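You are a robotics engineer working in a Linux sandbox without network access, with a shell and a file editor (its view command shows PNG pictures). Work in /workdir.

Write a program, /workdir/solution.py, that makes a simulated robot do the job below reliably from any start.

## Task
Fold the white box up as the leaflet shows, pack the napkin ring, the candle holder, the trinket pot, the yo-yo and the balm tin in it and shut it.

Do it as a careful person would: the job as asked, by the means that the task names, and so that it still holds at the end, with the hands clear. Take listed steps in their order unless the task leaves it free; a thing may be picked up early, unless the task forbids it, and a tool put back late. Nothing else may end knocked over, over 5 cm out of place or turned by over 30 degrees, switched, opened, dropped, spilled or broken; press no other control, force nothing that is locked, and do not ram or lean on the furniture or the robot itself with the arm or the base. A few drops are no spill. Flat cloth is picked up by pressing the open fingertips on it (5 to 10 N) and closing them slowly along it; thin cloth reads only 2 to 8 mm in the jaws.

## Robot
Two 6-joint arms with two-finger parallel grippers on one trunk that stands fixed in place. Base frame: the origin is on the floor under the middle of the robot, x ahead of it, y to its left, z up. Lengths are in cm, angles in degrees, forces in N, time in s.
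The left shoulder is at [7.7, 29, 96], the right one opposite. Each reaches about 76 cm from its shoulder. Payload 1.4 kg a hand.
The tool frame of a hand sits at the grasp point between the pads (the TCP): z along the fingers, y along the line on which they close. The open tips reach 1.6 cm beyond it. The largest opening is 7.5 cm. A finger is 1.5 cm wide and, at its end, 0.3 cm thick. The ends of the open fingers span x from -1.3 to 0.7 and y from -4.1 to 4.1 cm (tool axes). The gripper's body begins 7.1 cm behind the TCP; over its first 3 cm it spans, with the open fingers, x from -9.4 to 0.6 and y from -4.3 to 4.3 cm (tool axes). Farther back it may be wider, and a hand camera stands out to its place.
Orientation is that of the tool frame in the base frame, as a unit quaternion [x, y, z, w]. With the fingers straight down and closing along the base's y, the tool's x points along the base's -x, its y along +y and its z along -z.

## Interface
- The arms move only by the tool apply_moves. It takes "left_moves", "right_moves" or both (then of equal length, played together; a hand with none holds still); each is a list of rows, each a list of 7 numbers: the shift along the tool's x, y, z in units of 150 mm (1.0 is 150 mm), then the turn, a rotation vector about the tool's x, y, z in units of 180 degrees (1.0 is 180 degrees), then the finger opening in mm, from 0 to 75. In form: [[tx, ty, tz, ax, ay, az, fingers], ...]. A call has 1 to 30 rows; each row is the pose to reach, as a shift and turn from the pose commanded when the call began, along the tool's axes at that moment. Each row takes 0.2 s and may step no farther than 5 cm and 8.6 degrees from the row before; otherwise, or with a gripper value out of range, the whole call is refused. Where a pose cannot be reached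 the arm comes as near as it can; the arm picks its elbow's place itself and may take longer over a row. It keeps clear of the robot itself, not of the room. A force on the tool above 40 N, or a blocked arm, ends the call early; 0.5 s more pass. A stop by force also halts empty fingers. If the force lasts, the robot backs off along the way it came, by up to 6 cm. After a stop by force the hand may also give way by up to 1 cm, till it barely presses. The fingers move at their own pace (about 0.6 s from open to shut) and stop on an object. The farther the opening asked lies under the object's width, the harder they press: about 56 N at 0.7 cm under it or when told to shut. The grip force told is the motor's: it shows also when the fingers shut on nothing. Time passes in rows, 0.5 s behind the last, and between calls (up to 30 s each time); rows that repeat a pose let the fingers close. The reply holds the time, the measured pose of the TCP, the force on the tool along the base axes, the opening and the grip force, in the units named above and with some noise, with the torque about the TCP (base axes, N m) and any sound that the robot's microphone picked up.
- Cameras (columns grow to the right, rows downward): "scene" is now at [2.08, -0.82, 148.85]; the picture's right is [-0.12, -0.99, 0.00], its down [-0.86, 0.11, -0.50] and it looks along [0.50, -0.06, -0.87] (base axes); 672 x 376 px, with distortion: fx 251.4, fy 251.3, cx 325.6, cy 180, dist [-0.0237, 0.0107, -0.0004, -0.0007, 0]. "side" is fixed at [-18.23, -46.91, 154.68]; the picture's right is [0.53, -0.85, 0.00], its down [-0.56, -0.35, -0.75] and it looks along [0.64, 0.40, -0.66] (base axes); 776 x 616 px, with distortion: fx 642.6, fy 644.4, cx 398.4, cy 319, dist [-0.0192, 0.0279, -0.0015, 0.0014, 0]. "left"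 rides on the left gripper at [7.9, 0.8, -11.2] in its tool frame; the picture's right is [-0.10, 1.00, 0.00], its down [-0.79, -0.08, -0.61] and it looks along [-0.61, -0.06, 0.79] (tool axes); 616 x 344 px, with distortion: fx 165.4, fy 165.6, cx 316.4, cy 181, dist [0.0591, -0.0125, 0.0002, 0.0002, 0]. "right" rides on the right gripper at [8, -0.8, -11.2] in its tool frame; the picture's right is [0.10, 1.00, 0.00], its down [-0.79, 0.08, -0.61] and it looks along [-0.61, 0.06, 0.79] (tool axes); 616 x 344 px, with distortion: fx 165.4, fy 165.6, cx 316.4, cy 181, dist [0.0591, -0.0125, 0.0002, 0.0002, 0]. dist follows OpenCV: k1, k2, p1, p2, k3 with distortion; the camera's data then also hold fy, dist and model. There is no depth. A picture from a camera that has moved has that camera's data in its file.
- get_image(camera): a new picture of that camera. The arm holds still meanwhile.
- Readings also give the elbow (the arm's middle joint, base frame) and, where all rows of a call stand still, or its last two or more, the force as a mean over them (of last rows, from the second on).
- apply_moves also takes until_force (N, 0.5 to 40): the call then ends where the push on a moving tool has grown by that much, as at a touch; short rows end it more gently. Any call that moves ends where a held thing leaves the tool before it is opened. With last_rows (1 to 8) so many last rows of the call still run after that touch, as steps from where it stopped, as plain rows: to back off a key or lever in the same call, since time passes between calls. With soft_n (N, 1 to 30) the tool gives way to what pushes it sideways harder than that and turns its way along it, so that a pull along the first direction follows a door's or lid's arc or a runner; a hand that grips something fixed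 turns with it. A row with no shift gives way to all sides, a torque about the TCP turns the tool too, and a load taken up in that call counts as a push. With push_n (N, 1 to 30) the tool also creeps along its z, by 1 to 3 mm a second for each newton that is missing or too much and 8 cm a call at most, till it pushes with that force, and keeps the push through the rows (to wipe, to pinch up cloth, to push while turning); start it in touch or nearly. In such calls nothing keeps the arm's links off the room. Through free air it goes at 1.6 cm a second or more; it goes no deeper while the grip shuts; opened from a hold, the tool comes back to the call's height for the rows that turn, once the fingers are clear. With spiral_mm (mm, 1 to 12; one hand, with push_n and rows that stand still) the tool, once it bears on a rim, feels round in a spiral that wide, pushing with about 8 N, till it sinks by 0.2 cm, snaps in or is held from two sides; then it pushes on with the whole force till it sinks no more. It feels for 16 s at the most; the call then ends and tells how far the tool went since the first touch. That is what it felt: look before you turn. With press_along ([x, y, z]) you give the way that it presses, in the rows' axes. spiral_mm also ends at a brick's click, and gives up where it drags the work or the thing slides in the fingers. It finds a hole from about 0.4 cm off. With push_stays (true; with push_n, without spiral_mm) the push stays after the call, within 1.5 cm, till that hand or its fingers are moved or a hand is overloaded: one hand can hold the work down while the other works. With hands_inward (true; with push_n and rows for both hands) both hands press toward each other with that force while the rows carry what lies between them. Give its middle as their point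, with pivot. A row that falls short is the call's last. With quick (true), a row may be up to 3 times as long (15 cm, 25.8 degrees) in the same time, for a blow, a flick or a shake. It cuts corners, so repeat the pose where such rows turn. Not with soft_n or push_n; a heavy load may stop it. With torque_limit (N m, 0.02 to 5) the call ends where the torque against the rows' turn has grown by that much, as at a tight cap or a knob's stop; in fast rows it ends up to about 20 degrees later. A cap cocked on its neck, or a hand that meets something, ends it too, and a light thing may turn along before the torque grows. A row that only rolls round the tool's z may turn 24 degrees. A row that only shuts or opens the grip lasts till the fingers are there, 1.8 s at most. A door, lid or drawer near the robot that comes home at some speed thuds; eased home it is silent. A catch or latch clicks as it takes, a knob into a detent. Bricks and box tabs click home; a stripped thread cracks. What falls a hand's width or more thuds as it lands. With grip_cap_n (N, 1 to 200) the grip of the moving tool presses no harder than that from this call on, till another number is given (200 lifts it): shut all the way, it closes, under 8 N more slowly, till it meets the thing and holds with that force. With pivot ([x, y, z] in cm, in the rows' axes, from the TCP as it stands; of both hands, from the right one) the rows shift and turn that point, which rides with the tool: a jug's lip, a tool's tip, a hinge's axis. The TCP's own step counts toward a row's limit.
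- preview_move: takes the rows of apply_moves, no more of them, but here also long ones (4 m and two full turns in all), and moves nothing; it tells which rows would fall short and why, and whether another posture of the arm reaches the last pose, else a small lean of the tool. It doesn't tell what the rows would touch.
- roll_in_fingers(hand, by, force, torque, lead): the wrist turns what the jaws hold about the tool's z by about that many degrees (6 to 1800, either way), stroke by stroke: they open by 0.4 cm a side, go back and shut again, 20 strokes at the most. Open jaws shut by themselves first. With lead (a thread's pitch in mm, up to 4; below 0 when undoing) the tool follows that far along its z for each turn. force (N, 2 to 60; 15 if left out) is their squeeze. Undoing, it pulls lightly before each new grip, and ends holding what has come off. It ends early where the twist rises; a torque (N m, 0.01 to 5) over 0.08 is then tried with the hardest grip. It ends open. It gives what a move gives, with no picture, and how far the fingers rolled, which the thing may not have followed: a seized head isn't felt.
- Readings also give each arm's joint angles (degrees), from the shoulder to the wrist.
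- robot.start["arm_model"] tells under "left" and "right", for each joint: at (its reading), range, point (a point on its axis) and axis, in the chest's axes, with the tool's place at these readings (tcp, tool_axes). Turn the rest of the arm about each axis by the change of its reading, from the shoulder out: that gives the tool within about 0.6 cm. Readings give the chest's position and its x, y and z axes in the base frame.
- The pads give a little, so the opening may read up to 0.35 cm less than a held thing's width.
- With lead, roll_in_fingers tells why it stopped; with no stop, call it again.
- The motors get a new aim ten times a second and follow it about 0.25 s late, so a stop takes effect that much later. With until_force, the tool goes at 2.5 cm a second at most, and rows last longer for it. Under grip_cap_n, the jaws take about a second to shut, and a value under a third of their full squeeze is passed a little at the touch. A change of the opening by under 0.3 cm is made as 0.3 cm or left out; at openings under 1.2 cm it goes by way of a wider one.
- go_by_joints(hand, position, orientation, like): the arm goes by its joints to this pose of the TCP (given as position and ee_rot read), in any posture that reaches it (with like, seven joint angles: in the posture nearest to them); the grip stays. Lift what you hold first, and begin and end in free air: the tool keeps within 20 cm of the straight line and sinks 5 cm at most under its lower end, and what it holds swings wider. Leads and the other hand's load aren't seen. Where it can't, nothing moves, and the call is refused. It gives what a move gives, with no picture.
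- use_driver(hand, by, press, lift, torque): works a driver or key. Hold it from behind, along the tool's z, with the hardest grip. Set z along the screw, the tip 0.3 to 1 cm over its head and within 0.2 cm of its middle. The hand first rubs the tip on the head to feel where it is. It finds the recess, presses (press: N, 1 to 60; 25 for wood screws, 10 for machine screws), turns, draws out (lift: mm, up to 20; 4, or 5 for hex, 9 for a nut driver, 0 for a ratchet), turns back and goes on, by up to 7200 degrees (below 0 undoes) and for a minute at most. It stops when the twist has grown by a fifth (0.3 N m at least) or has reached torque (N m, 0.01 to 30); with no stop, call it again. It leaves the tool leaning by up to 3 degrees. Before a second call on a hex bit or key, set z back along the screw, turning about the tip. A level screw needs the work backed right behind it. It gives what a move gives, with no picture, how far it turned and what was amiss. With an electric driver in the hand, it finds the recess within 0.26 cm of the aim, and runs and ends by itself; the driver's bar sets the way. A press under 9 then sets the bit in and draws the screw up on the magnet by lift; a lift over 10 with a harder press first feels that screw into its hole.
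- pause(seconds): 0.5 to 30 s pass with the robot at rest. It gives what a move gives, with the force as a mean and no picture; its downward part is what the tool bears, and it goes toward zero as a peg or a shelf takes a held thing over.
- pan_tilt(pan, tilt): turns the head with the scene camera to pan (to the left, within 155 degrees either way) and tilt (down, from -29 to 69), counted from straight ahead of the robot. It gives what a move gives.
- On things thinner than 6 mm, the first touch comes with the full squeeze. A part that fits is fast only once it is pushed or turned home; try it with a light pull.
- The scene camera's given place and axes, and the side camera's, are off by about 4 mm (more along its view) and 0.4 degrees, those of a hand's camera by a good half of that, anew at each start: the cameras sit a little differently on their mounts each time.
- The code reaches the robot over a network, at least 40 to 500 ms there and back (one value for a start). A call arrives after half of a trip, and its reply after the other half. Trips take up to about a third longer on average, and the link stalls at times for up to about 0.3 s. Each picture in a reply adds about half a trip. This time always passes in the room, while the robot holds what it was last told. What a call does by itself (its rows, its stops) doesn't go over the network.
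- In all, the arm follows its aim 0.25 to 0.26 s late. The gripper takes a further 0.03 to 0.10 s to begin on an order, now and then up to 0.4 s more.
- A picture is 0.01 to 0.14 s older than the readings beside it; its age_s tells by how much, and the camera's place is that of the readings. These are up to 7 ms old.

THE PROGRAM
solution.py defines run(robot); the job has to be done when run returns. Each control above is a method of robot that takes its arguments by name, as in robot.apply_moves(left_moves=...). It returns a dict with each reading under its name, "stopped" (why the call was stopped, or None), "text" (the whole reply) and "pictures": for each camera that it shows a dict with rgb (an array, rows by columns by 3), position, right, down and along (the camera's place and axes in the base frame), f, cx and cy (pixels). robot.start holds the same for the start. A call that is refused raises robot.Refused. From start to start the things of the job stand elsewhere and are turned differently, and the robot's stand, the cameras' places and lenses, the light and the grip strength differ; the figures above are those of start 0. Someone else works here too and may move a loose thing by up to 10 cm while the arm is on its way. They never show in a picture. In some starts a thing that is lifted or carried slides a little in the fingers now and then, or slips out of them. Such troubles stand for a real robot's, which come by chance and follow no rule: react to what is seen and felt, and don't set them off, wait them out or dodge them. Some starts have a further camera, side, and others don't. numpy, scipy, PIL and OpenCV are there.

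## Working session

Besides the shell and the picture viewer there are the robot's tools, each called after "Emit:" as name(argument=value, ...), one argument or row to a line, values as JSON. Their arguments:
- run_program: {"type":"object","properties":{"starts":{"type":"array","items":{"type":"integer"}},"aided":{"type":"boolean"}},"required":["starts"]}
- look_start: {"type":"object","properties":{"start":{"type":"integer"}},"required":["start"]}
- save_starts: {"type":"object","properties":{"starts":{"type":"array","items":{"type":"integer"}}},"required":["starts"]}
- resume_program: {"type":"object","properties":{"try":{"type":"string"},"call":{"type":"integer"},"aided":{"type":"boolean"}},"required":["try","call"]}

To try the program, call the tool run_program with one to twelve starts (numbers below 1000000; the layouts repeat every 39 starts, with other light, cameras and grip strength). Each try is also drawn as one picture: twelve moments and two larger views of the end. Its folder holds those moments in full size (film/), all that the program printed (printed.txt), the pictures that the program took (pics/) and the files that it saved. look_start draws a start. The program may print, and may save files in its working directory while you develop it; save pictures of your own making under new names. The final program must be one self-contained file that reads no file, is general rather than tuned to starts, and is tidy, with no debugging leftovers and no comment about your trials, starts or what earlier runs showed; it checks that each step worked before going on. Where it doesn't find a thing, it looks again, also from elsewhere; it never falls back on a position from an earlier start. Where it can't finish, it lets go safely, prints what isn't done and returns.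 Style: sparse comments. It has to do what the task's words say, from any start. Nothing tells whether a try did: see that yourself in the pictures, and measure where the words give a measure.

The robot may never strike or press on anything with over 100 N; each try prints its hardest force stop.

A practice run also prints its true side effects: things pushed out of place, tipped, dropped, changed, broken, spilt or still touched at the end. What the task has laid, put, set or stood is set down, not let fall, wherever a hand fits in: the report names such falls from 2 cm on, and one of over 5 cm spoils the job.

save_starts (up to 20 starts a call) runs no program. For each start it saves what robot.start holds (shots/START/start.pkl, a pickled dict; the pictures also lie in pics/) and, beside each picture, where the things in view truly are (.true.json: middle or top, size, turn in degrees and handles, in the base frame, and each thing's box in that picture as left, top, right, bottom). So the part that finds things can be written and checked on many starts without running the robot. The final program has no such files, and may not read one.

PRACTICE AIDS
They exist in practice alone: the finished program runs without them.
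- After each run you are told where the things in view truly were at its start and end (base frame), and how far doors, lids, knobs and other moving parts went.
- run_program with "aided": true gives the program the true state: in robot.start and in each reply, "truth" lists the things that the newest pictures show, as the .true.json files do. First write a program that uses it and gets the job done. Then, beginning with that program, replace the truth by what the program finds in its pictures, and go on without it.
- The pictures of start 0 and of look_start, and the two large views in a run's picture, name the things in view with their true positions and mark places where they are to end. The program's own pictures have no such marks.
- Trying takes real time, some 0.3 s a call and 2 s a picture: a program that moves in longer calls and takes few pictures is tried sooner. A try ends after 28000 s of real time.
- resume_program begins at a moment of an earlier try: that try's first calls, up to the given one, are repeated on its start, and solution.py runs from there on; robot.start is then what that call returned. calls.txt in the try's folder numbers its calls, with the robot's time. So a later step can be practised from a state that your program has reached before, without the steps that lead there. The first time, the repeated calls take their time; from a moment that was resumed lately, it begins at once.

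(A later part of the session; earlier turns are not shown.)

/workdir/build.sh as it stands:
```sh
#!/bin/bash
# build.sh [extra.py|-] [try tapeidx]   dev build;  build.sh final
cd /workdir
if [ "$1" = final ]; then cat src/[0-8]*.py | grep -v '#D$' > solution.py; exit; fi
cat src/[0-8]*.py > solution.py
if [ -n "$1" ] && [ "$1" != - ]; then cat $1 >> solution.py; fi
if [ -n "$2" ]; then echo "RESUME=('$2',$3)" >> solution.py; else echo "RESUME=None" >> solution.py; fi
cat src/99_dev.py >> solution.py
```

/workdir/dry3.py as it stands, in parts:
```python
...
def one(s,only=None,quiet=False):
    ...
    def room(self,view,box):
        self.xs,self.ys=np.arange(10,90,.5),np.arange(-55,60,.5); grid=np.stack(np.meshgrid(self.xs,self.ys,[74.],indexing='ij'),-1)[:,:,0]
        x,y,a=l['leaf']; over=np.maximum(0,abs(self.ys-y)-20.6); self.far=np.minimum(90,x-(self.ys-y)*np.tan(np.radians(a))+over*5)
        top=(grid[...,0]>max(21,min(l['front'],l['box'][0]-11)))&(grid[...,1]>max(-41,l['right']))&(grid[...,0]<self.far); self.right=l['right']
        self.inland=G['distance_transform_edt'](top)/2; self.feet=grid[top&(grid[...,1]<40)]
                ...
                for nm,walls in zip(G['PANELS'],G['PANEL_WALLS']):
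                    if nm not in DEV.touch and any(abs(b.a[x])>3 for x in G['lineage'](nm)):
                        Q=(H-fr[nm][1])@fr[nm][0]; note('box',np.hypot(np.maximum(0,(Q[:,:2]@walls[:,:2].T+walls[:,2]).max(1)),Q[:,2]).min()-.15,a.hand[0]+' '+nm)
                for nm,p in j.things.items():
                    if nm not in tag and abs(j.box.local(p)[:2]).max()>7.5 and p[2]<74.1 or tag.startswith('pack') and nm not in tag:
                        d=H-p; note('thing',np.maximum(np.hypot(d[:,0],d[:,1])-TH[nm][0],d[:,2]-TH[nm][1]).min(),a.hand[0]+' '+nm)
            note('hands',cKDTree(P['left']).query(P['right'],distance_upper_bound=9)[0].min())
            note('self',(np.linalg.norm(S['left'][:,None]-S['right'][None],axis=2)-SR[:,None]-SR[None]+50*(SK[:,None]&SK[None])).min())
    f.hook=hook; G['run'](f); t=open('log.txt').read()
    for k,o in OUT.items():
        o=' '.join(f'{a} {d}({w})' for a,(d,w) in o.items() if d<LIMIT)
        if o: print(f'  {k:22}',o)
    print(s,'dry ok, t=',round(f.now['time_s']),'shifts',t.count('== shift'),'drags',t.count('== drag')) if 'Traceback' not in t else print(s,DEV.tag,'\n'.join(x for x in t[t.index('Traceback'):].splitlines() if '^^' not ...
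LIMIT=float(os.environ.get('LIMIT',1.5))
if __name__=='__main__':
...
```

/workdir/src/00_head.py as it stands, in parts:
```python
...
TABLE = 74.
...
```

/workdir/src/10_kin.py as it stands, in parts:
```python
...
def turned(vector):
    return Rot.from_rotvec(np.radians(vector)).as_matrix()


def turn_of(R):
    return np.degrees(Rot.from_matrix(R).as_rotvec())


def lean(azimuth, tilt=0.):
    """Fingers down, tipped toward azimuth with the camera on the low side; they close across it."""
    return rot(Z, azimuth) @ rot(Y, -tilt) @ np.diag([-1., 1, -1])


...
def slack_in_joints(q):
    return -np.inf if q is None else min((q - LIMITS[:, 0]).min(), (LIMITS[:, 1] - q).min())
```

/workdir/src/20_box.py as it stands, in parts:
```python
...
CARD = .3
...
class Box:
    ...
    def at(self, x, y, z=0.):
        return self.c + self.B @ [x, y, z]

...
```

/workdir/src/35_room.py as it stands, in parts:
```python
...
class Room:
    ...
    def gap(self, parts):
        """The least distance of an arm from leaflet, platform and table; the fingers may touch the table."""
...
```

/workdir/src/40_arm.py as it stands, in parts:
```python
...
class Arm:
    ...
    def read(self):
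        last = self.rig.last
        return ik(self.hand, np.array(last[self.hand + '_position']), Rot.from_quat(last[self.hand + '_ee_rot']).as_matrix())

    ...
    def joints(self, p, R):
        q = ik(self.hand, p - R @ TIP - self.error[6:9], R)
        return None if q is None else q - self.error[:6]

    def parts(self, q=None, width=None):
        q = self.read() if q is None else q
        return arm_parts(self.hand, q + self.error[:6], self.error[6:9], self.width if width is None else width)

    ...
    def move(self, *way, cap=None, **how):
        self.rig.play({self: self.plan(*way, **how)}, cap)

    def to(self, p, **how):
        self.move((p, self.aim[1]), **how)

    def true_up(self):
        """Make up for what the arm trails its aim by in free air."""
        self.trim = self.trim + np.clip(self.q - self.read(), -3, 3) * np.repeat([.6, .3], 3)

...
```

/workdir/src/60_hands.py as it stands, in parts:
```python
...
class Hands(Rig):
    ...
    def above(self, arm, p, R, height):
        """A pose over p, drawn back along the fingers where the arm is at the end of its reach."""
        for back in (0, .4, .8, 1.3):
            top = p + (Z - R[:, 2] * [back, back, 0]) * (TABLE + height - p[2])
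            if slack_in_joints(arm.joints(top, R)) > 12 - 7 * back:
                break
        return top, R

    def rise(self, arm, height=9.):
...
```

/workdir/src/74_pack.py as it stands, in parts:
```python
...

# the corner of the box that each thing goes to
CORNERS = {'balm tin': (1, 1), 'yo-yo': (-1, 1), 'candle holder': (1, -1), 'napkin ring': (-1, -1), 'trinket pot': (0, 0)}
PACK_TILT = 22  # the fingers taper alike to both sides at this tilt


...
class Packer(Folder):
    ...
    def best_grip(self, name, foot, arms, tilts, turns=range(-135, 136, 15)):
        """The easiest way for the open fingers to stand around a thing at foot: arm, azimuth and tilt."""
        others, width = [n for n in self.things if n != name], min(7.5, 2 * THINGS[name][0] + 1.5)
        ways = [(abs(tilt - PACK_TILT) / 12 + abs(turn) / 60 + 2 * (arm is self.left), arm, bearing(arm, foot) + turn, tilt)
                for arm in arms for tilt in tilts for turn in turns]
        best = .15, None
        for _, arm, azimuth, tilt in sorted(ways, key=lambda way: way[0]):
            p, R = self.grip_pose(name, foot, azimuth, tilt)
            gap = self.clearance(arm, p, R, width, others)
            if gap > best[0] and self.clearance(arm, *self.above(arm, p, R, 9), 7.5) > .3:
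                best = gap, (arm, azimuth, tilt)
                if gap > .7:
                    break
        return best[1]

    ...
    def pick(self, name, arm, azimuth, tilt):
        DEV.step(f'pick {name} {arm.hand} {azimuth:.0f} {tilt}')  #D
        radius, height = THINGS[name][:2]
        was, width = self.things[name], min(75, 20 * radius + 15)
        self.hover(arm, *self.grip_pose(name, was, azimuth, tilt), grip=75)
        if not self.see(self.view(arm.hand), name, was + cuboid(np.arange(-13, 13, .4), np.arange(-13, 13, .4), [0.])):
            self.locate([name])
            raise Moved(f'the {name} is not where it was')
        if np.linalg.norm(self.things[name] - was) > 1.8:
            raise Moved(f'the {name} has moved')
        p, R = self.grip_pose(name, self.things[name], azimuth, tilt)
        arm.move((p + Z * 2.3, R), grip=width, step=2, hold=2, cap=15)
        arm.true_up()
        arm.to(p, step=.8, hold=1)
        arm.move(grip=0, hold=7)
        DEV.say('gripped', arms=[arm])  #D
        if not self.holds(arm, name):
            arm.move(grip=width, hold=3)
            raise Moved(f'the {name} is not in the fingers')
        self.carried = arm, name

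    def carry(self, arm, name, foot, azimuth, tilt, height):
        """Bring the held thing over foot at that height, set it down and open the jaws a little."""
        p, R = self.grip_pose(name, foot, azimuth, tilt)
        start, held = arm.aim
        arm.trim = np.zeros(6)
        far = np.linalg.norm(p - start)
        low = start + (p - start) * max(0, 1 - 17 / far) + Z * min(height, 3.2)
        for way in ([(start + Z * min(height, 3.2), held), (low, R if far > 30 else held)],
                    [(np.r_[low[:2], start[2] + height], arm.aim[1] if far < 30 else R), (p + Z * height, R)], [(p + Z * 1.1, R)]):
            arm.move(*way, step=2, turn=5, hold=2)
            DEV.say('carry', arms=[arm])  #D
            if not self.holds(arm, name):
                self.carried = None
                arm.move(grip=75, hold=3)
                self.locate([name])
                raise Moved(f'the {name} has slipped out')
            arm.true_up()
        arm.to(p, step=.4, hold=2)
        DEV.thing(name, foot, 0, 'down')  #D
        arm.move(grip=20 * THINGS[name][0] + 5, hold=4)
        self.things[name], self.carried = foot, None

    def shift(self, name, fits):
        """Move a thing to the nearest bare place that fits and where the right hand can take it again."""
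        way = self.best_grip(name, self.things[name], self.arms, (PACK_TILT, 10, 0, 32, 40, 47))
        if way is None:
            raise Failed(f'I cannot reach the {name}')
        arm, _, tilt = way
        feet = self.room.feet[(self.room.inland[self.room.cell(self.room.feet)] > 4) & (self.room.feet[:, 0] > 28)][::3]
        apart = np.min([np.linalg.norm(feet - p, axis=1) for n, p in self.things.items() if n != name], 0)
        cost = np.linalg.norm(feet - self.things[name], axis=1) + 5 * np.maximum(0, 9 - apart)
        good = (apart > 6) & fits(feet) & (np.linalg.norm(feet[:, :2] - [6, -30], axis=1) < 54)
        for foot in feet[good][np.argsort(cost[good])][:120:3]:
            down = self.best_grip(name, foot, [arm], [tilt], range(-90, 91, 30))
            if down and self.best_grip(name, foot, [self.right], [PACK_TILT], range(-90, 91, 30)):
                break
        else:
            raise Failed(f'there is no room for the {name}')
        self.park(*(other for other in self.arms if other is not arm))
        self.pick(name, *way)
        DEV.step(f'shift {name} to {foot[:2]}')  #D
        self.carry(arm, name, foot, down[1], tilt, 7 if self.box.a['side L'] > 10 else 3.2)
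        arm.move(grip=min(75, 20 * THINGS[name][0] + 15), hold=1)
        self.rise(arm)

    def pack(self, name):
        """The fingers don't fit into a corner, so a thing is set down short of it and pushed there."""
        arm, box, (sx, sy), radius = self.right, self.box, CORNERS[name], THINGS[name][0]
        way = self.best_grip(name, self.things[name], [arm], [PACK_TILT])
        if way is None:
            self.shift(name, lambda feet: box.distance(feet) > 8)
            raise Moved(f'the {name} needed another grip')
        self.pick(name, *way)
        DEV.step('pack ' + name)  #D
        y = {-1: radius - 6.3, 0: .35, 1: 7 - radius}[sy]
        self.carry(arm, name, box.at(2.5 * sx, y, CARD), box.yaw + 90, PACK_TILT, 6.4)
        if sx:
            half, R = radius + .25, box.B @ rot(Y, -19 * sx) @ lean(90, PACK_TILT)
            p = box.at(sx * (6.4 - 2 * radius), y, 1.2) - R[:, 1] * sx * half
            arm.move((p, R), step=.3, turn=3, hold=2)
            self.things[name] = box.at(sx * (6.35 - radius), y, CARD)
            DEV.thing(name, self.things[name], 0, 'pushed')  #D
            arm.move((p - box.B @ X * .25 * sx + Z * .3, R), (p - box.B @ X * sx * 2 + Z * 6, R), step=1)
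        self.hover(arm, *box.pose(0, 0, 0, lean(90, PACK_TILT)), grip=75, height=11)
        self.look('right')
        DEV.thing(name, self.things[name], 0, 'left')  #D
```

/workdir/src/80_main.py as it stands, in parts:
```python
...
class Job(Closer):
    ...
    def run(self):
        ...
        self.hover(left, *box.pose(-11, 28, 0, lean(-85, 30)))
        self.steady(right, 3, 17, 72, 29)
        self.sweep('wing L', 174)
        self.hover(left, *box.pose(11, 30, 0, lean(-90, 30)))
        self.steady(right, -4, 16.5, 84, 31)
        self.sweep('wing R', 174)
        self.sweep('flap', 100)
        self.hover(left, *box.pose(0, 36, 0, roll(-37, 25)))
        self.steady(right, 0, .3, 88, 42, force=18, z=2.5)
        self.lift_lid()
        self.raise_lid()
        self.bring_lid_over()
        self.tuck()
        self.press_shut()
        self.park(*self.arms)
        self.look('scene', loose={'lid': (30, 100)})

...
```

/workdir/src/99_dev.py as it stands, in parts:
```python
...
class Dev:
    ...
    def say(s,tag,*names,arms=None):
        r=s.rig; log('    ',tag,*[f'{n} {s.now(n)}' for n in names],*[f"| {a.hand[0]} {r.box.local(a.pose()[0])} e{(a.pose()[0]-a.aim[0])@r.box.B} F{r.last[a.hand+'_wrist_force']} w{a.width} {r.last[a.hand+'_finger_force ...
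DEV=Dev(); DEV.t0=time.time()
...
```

```bash
cd /workdir && python3 - <<'EOF'
s=open('src/74_pack.py').read()
s=s.replace('''# the corner of the box that each thing goes to
CORNERS = {'balm tin': (1, 1), 'yo-yo': (-1, 1), 'candle holder': (1, -1), 'napkin ring': (-1, -1), 'trinket pot': (0, 0)}
PACK_TILT = 22  # the fingers taper alike to both sides at this tilt
''','''# the corner of the box that each thing goes to, and the tilt at which the tapered fingers clear the walls there
CORNERS = {'balm tin': (1, 1), 'yo-yo': (-1, 1), 'candle holder': (1, -1), 'napkin ring': (-1, -1), 'trinket pot': (0, 0)}
TILTS = {name: 25 + 4 * sy for name, (_, sy) in CORNERS.items()}
''')
s=s.replace("abs(tilt - PACK_TILT) / 12","abs(tilt - 25) / 12").replace("(PACK_TILT, 10, 0, 32, 40, 47)","(22, 10, 0, 32, 40, 47)").replace("lean(90, PACK_TILT)), grip=75","lean(90, 29)), grip=75").replace("PACK_TILT","TILTS[name]")
open('src/74_pack.py','w').write(s)
s=open('src/80_main.py').read()
s=s.replace("PACK_TILT","TILTS[name]")
open('src/80_main.py','w').write(s)
EOF
./build.sh && time ONLY=pack,pick,pry,sweep,steady,lift,raise,over,tuck,press python3 dry3.py 28
```

```text
  steady right 4 -2      box 1.2(r inner)
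  steady right -3 -2     box 0.7(r side L)
  sweep side R           lim 1.3(l4) hands 1.4()
  steady right 0 -5.5    box 0.7(r side L)
  steady left 0 3.7      box 0.8(l back ear R)
  pack balm tin          box 0.2(r side R)
  pack yo-yo             box -0.0(r side L) thing 0.7(r balm tin)
  pack candle holder     box -0.0(r side R)
  pack napkin ring       box 0.1(r side L) thing 0.4(r candle holder)
  pack trinket pot       thing 0.1(r candle holder)
  steady right -4 16.5   box 0.6(r side L)
  sweep wing R           lim 1.3(l4)
  steady right 0 0.3     box 0.6(r side L)
  over                   box 0.5(r rim)
  tuck                   box 0.1(r rim)
  press                  box 0.8(l back ear L)
28 dry ok, t= 858 shifts 1 drags 3
real	0m5.159s
user	0m5.150s
sys	0m0.068s
```

```bash
cd /workdir && python3 - <<'EOF'
s=open('src/74_pack.py').read()
s=s.replace("0: .35,","0: .6,").replace("box.at(2.5 * sx, y, CARD)","box.at((4.8 - radius) * sx, y, CARD)")
open('src/74_pack.py','w').write(s)
s=open('src/80_main.py').read()
s=s.replace("right, 0, .3, 88","right, 0, .6, 88")
open('src/80_main.py','w').write(s)
s=open('dry3.py').read()
s=s.replace("""'\\n'.join(x for x in t[t.index('Traceback'):].splitlines() if '^^' not in x and '~~' not in x)[-330:])""","""[x.split(' in ')[-1] for x in t[t.index('Traceback'):].splitlines() if 'File' in x][3:],t.splitlines()[-3])""")
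s=s.replace("G['run'](f); t=","G['print']=lambda *a:0; G['run'](f); t=")
open('dry3.py','w').write(s)
EOF
./build.sh && time python3 dry3.py $(seq 0 38)
```

```text
0 dry ok, t= 859 shifts 1 drags 3
1 dry ok, t= 860 shifts 1 drags 3
2 dry ok, t= 895 shifts 3 drags 3
3 dry ok, t= 832 shifts 0 drags 3
4 dry ok, t= 873 shifts 2 drags 3
5 dry ok, t= 899 shifts 3 drags 3
6 dry ok, t= 845 shifts 0 drags 3
7 dry ok, t= 876 shifts 2 drags 3
8 dry ok, t= 837 shifts 0 drags 3
9 dry ok, t= 906 shifts 3 drags 3
10 dry ok, t= 878 shifts 2 drags 3
11 dry ok, t= 834 shifts 0 drags 3
12 shift candle holder to [ 53. -16.] ['clear_things', 'shift'] Failed: I cannot reach the trinket pot
13 dry ok, t= 897 shifts 3 drags 3
14 dry ok, t= 880 shifts 2 drags 3
15 learn right ['clear_things', 'shift'] Failed: I cannot reach the candle holder
16 dry ok, t= 834 shifts 0 drags 3
17 dry ok, t= 864 shifts 1 drags 3
18 dry ok, t= 833 shifts 0 drags 3
19 shift napkin ring to [ 56.  -18.5] ['clear_things', 'shift', 'carry', 'move', 'plan'] Blocked: the right arm cannot reach [60. -8. 78.]
20 dry ok, t= 838 shifts 0 drags 3
21 learn right ['clear_things', 'shift'] Failed: I cannot reach the napkin ring
22 dry ok, t= 858 shifts 1 drags 3
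23 dry ok, t= 878 shifts 2 drags 3
24 dry ok, t= 904 shifts 3 drags 3
25 dry ok, t= 863 shifts 1 drags 3
26 dry ok, t= 874 shifts 2 drags 3
27 dry ok, t= 858 shifts 1 drags 3
28 dry ok, t= 858 shifts 1 drags 3
29 dry ok, t= 873 shifts 2 drags 3
30 dry ok, t= 892 shifts 3 drags 3
31 dry ok, t= 835 shifts 0 drags 3
32 dry ok, t= 874 shifts 2 drags 3
33 dry ok, t= 877 shifts 2 drags 3
34 dry ok, t= 875 shifts 2 drags 3
35 dry ok, t= 874 shifts 2 drags 3
36 learn right ['clear_things', 'shift'] Failed: I cannot reach the napkin ring
37 dry ok, t= 859 shifts 1 drags 3
38 dry ok, t= 861 shifts 1 drags 3
real	1m2.566s
user	1m2.072s
sys	0m0.224s
```

```bash
cd /workdir && python3 - <<'EOF'
s=open('src/60_hands.py').read()
s=s.replace('''        """A pose over p, drawn back along the fingers where the arm is at the end of its reach."""
        for back in (0, .4, .8, 1.3):
            top = p + (Z - R[:, 2] * [back, back, 0]) * (TABLE + height - p[2])
            if slack_in_joints(arm.joints(top, R)) > 12 - 7 * back:
                break
        return top, R
''','''        """A pose over p, drawn back along the fingers where reach or room run out."""
        def merit(top):
            q = arm.joints(top, R)
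            slack = slack_in_joints(q)
            return min(1, slack / 10, self.room.gap(arm.parts(q)) / 2 if self.room and slack > 0 else 1)

        return max((p + (Z - R[:, 2] * [back, back, 0]) * (TABLE + height - p[2]) for back in (0, .4, .8, 1.3)), key=merit), R
''')
open('src/60_hands.py','w').write(s)
s=open('src/74_pack.py').read()
s=s.replace("(22, 10, 0, 32, 40, 47)","(22, 10, 0, 32, 40, 47, -15, -30)")
a=s.index("        start, held = arm.aim"); b=s.index("            DEV.say('carry'")
s=s[:a]+'''        start, held = self.above(arm, *arm.aim, p[2] - TABLE + 3.2)
        over, share = self.above(arm, p, R, p[2] - TABLE + height), max(0, 1 - 16 / np.linalg.norm(p - start))
        short, half = start + (p - start) * [share, share, 0], held @ turned(turn_of(held.T @ R) * share)
        for way in ([(start, held), (short, half)], [(np.r_[short[:2], over[0][2]], half), over], [(p + Z * 1.1, R)]):
            arm.move(*way, step=2, turn=5, hold=2)
'''+s[b:]
s=s.replace("            arm.true_up()\n        arm.to(p, step=.4, hold=2)","            arm.true_up()\n        arm.to(p, step=.4, hold=2)")
open('src/74_pack.py','w').write(s)
EOF
./build.sh && ONLY=pick,shift,learn,drag LIMIT=1 python3 dry3.py 12 15 19 21 36 24; grep '== ' /tmp/dry/log.txt | head -14
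```

```text
  drag 38.5 10.0         box 0.1(l back ear R)
  drag 38.5 -1.5         box -0.1(l back ear R)
12 dry ok, t= 899 shifts 3 drags 3
15 learn right ['clear_things', 'shift'] Failed: I cannot reach the candle holder
  drag 38.5 10.0         box -0.1(l back ear R)
  drag 38.5 -1.5         box -0.1(l back ear R)
19 dry ok, t= 858 shifts 1 drags 3
  pick napkin ring right -5 -30 thing 0.6(r balm tin)
  pick candle holder right 11 -30 thing 0.4(r balm tin)
21 shift candle holder to [ 37.5 -17.5] ['clear_things', 'shift'] Failed: I cannot reach the trinket pot
  pick napkin ring left -157 47 thing 0.7(l balm tin)
  drag 38.5 10.0         box -0.1(l back ear R)
  drag 38.5 -1.5         box -0.1(l back ear R)
36 dry ok, t= 889 shifts 2 drags 3
  drag 38.5 10.0         box -0.1(l back ear R)
  drag 38.5 -1.5         box -0.1(l back ear R)
24 dry ok, t= 900 shifts 3 drags 3
== survey #0 t=0 real=0
== learn left #3 t=5 real=0
== learn right #6 t=13 real=0
== pick yo-yo right 22 47 #9 t=25 real=0
== shift yo-yo to [ 56.5 -12. ] #13 t=36 real=0
== pick napkin ring right 50 22 #20 t=48 real=0
== shift napkin ring to [32.5 -4.5] #24 t=57 real=0
== pick trinket pot left -15 40 #33 t=73 real=1
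== shift trinket pot to [ 50.5 -16.5] #37 t=83 real=1
== drag 38.5 21.0 #44 t=97 real=1
== learn right #53 t=115 real=1
== learn left #59 t=136 real=1
== pry inner #67 t=160 real=1
== pry side R #77 t=182 real=1
```

```bash
cd /workdir && ls && wc -l src/* && cat build.sh
```

```text
an1.py
an10.py
an11.py
an12.py
an2.py
an3.py
an4.py
an5.py
an6.py
an7.py
an8.py
an9.py
arm.py
bot.py
bound.pkl
box.py
build.sh
cal.pkl
cals.py
cam.py
col.py
crop.py
dry.py
dry2.py
dry3.py
e1.py
e10.py
e11.py
e12.py
e13.py
e2.py
e20.py
e21.py
e22.py
e23.py
e24.py
e25.py
e26.py
e3.py
e4.py
e5.py
e6.py
e7.py
e8.py
e9.py
flatfit.py
harness.py
head.py
kin.py
last.sh
lay.py
layouts.pkl
lib0.py
mk.sh
model.py
mont.py
pics
prim.py
runs
s1.py
s2.py
see.py
shots
solution.py
src
start0
t1.py
t2.py
tp.py
tr.py
v
vs.py
vt.py
x1.py
   31 src/00_head.py
   78 src/10_kin.py
   76 src/20_box.py
  267 src/30_see.py
   72 src/35_room.py
  109 src/40_arm.py
  146 src/50_rig.py
  110 src/60_hands.py
  214 src/70_fold.py
  141 src/74_pack.py
  122 src/77_close.py
  109 src/80_main.py
   46 src/99_dev.py
 1521 total
#!/bin/bash
# build.sh [extra.py|-] [try tapeidx]   dev build;  build.sh final
cd /workdir
if [ "$1" = final ]; then cat src/[0-8]*.py | grep -v '#D$' > solution.py; exit; fi
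cat src/[0-8]*.py > solution.py
if [ -n "$1" ] && [ "$1" != - ]; then cat $1 >> solution.py; fi
if [ -n "$2" ]; then echo "RESUME=('$2',$3)" >> solution.py; else echo "RESUME=None" >> solution.py; fi
cat src/99_dev.py >> solution.py
```

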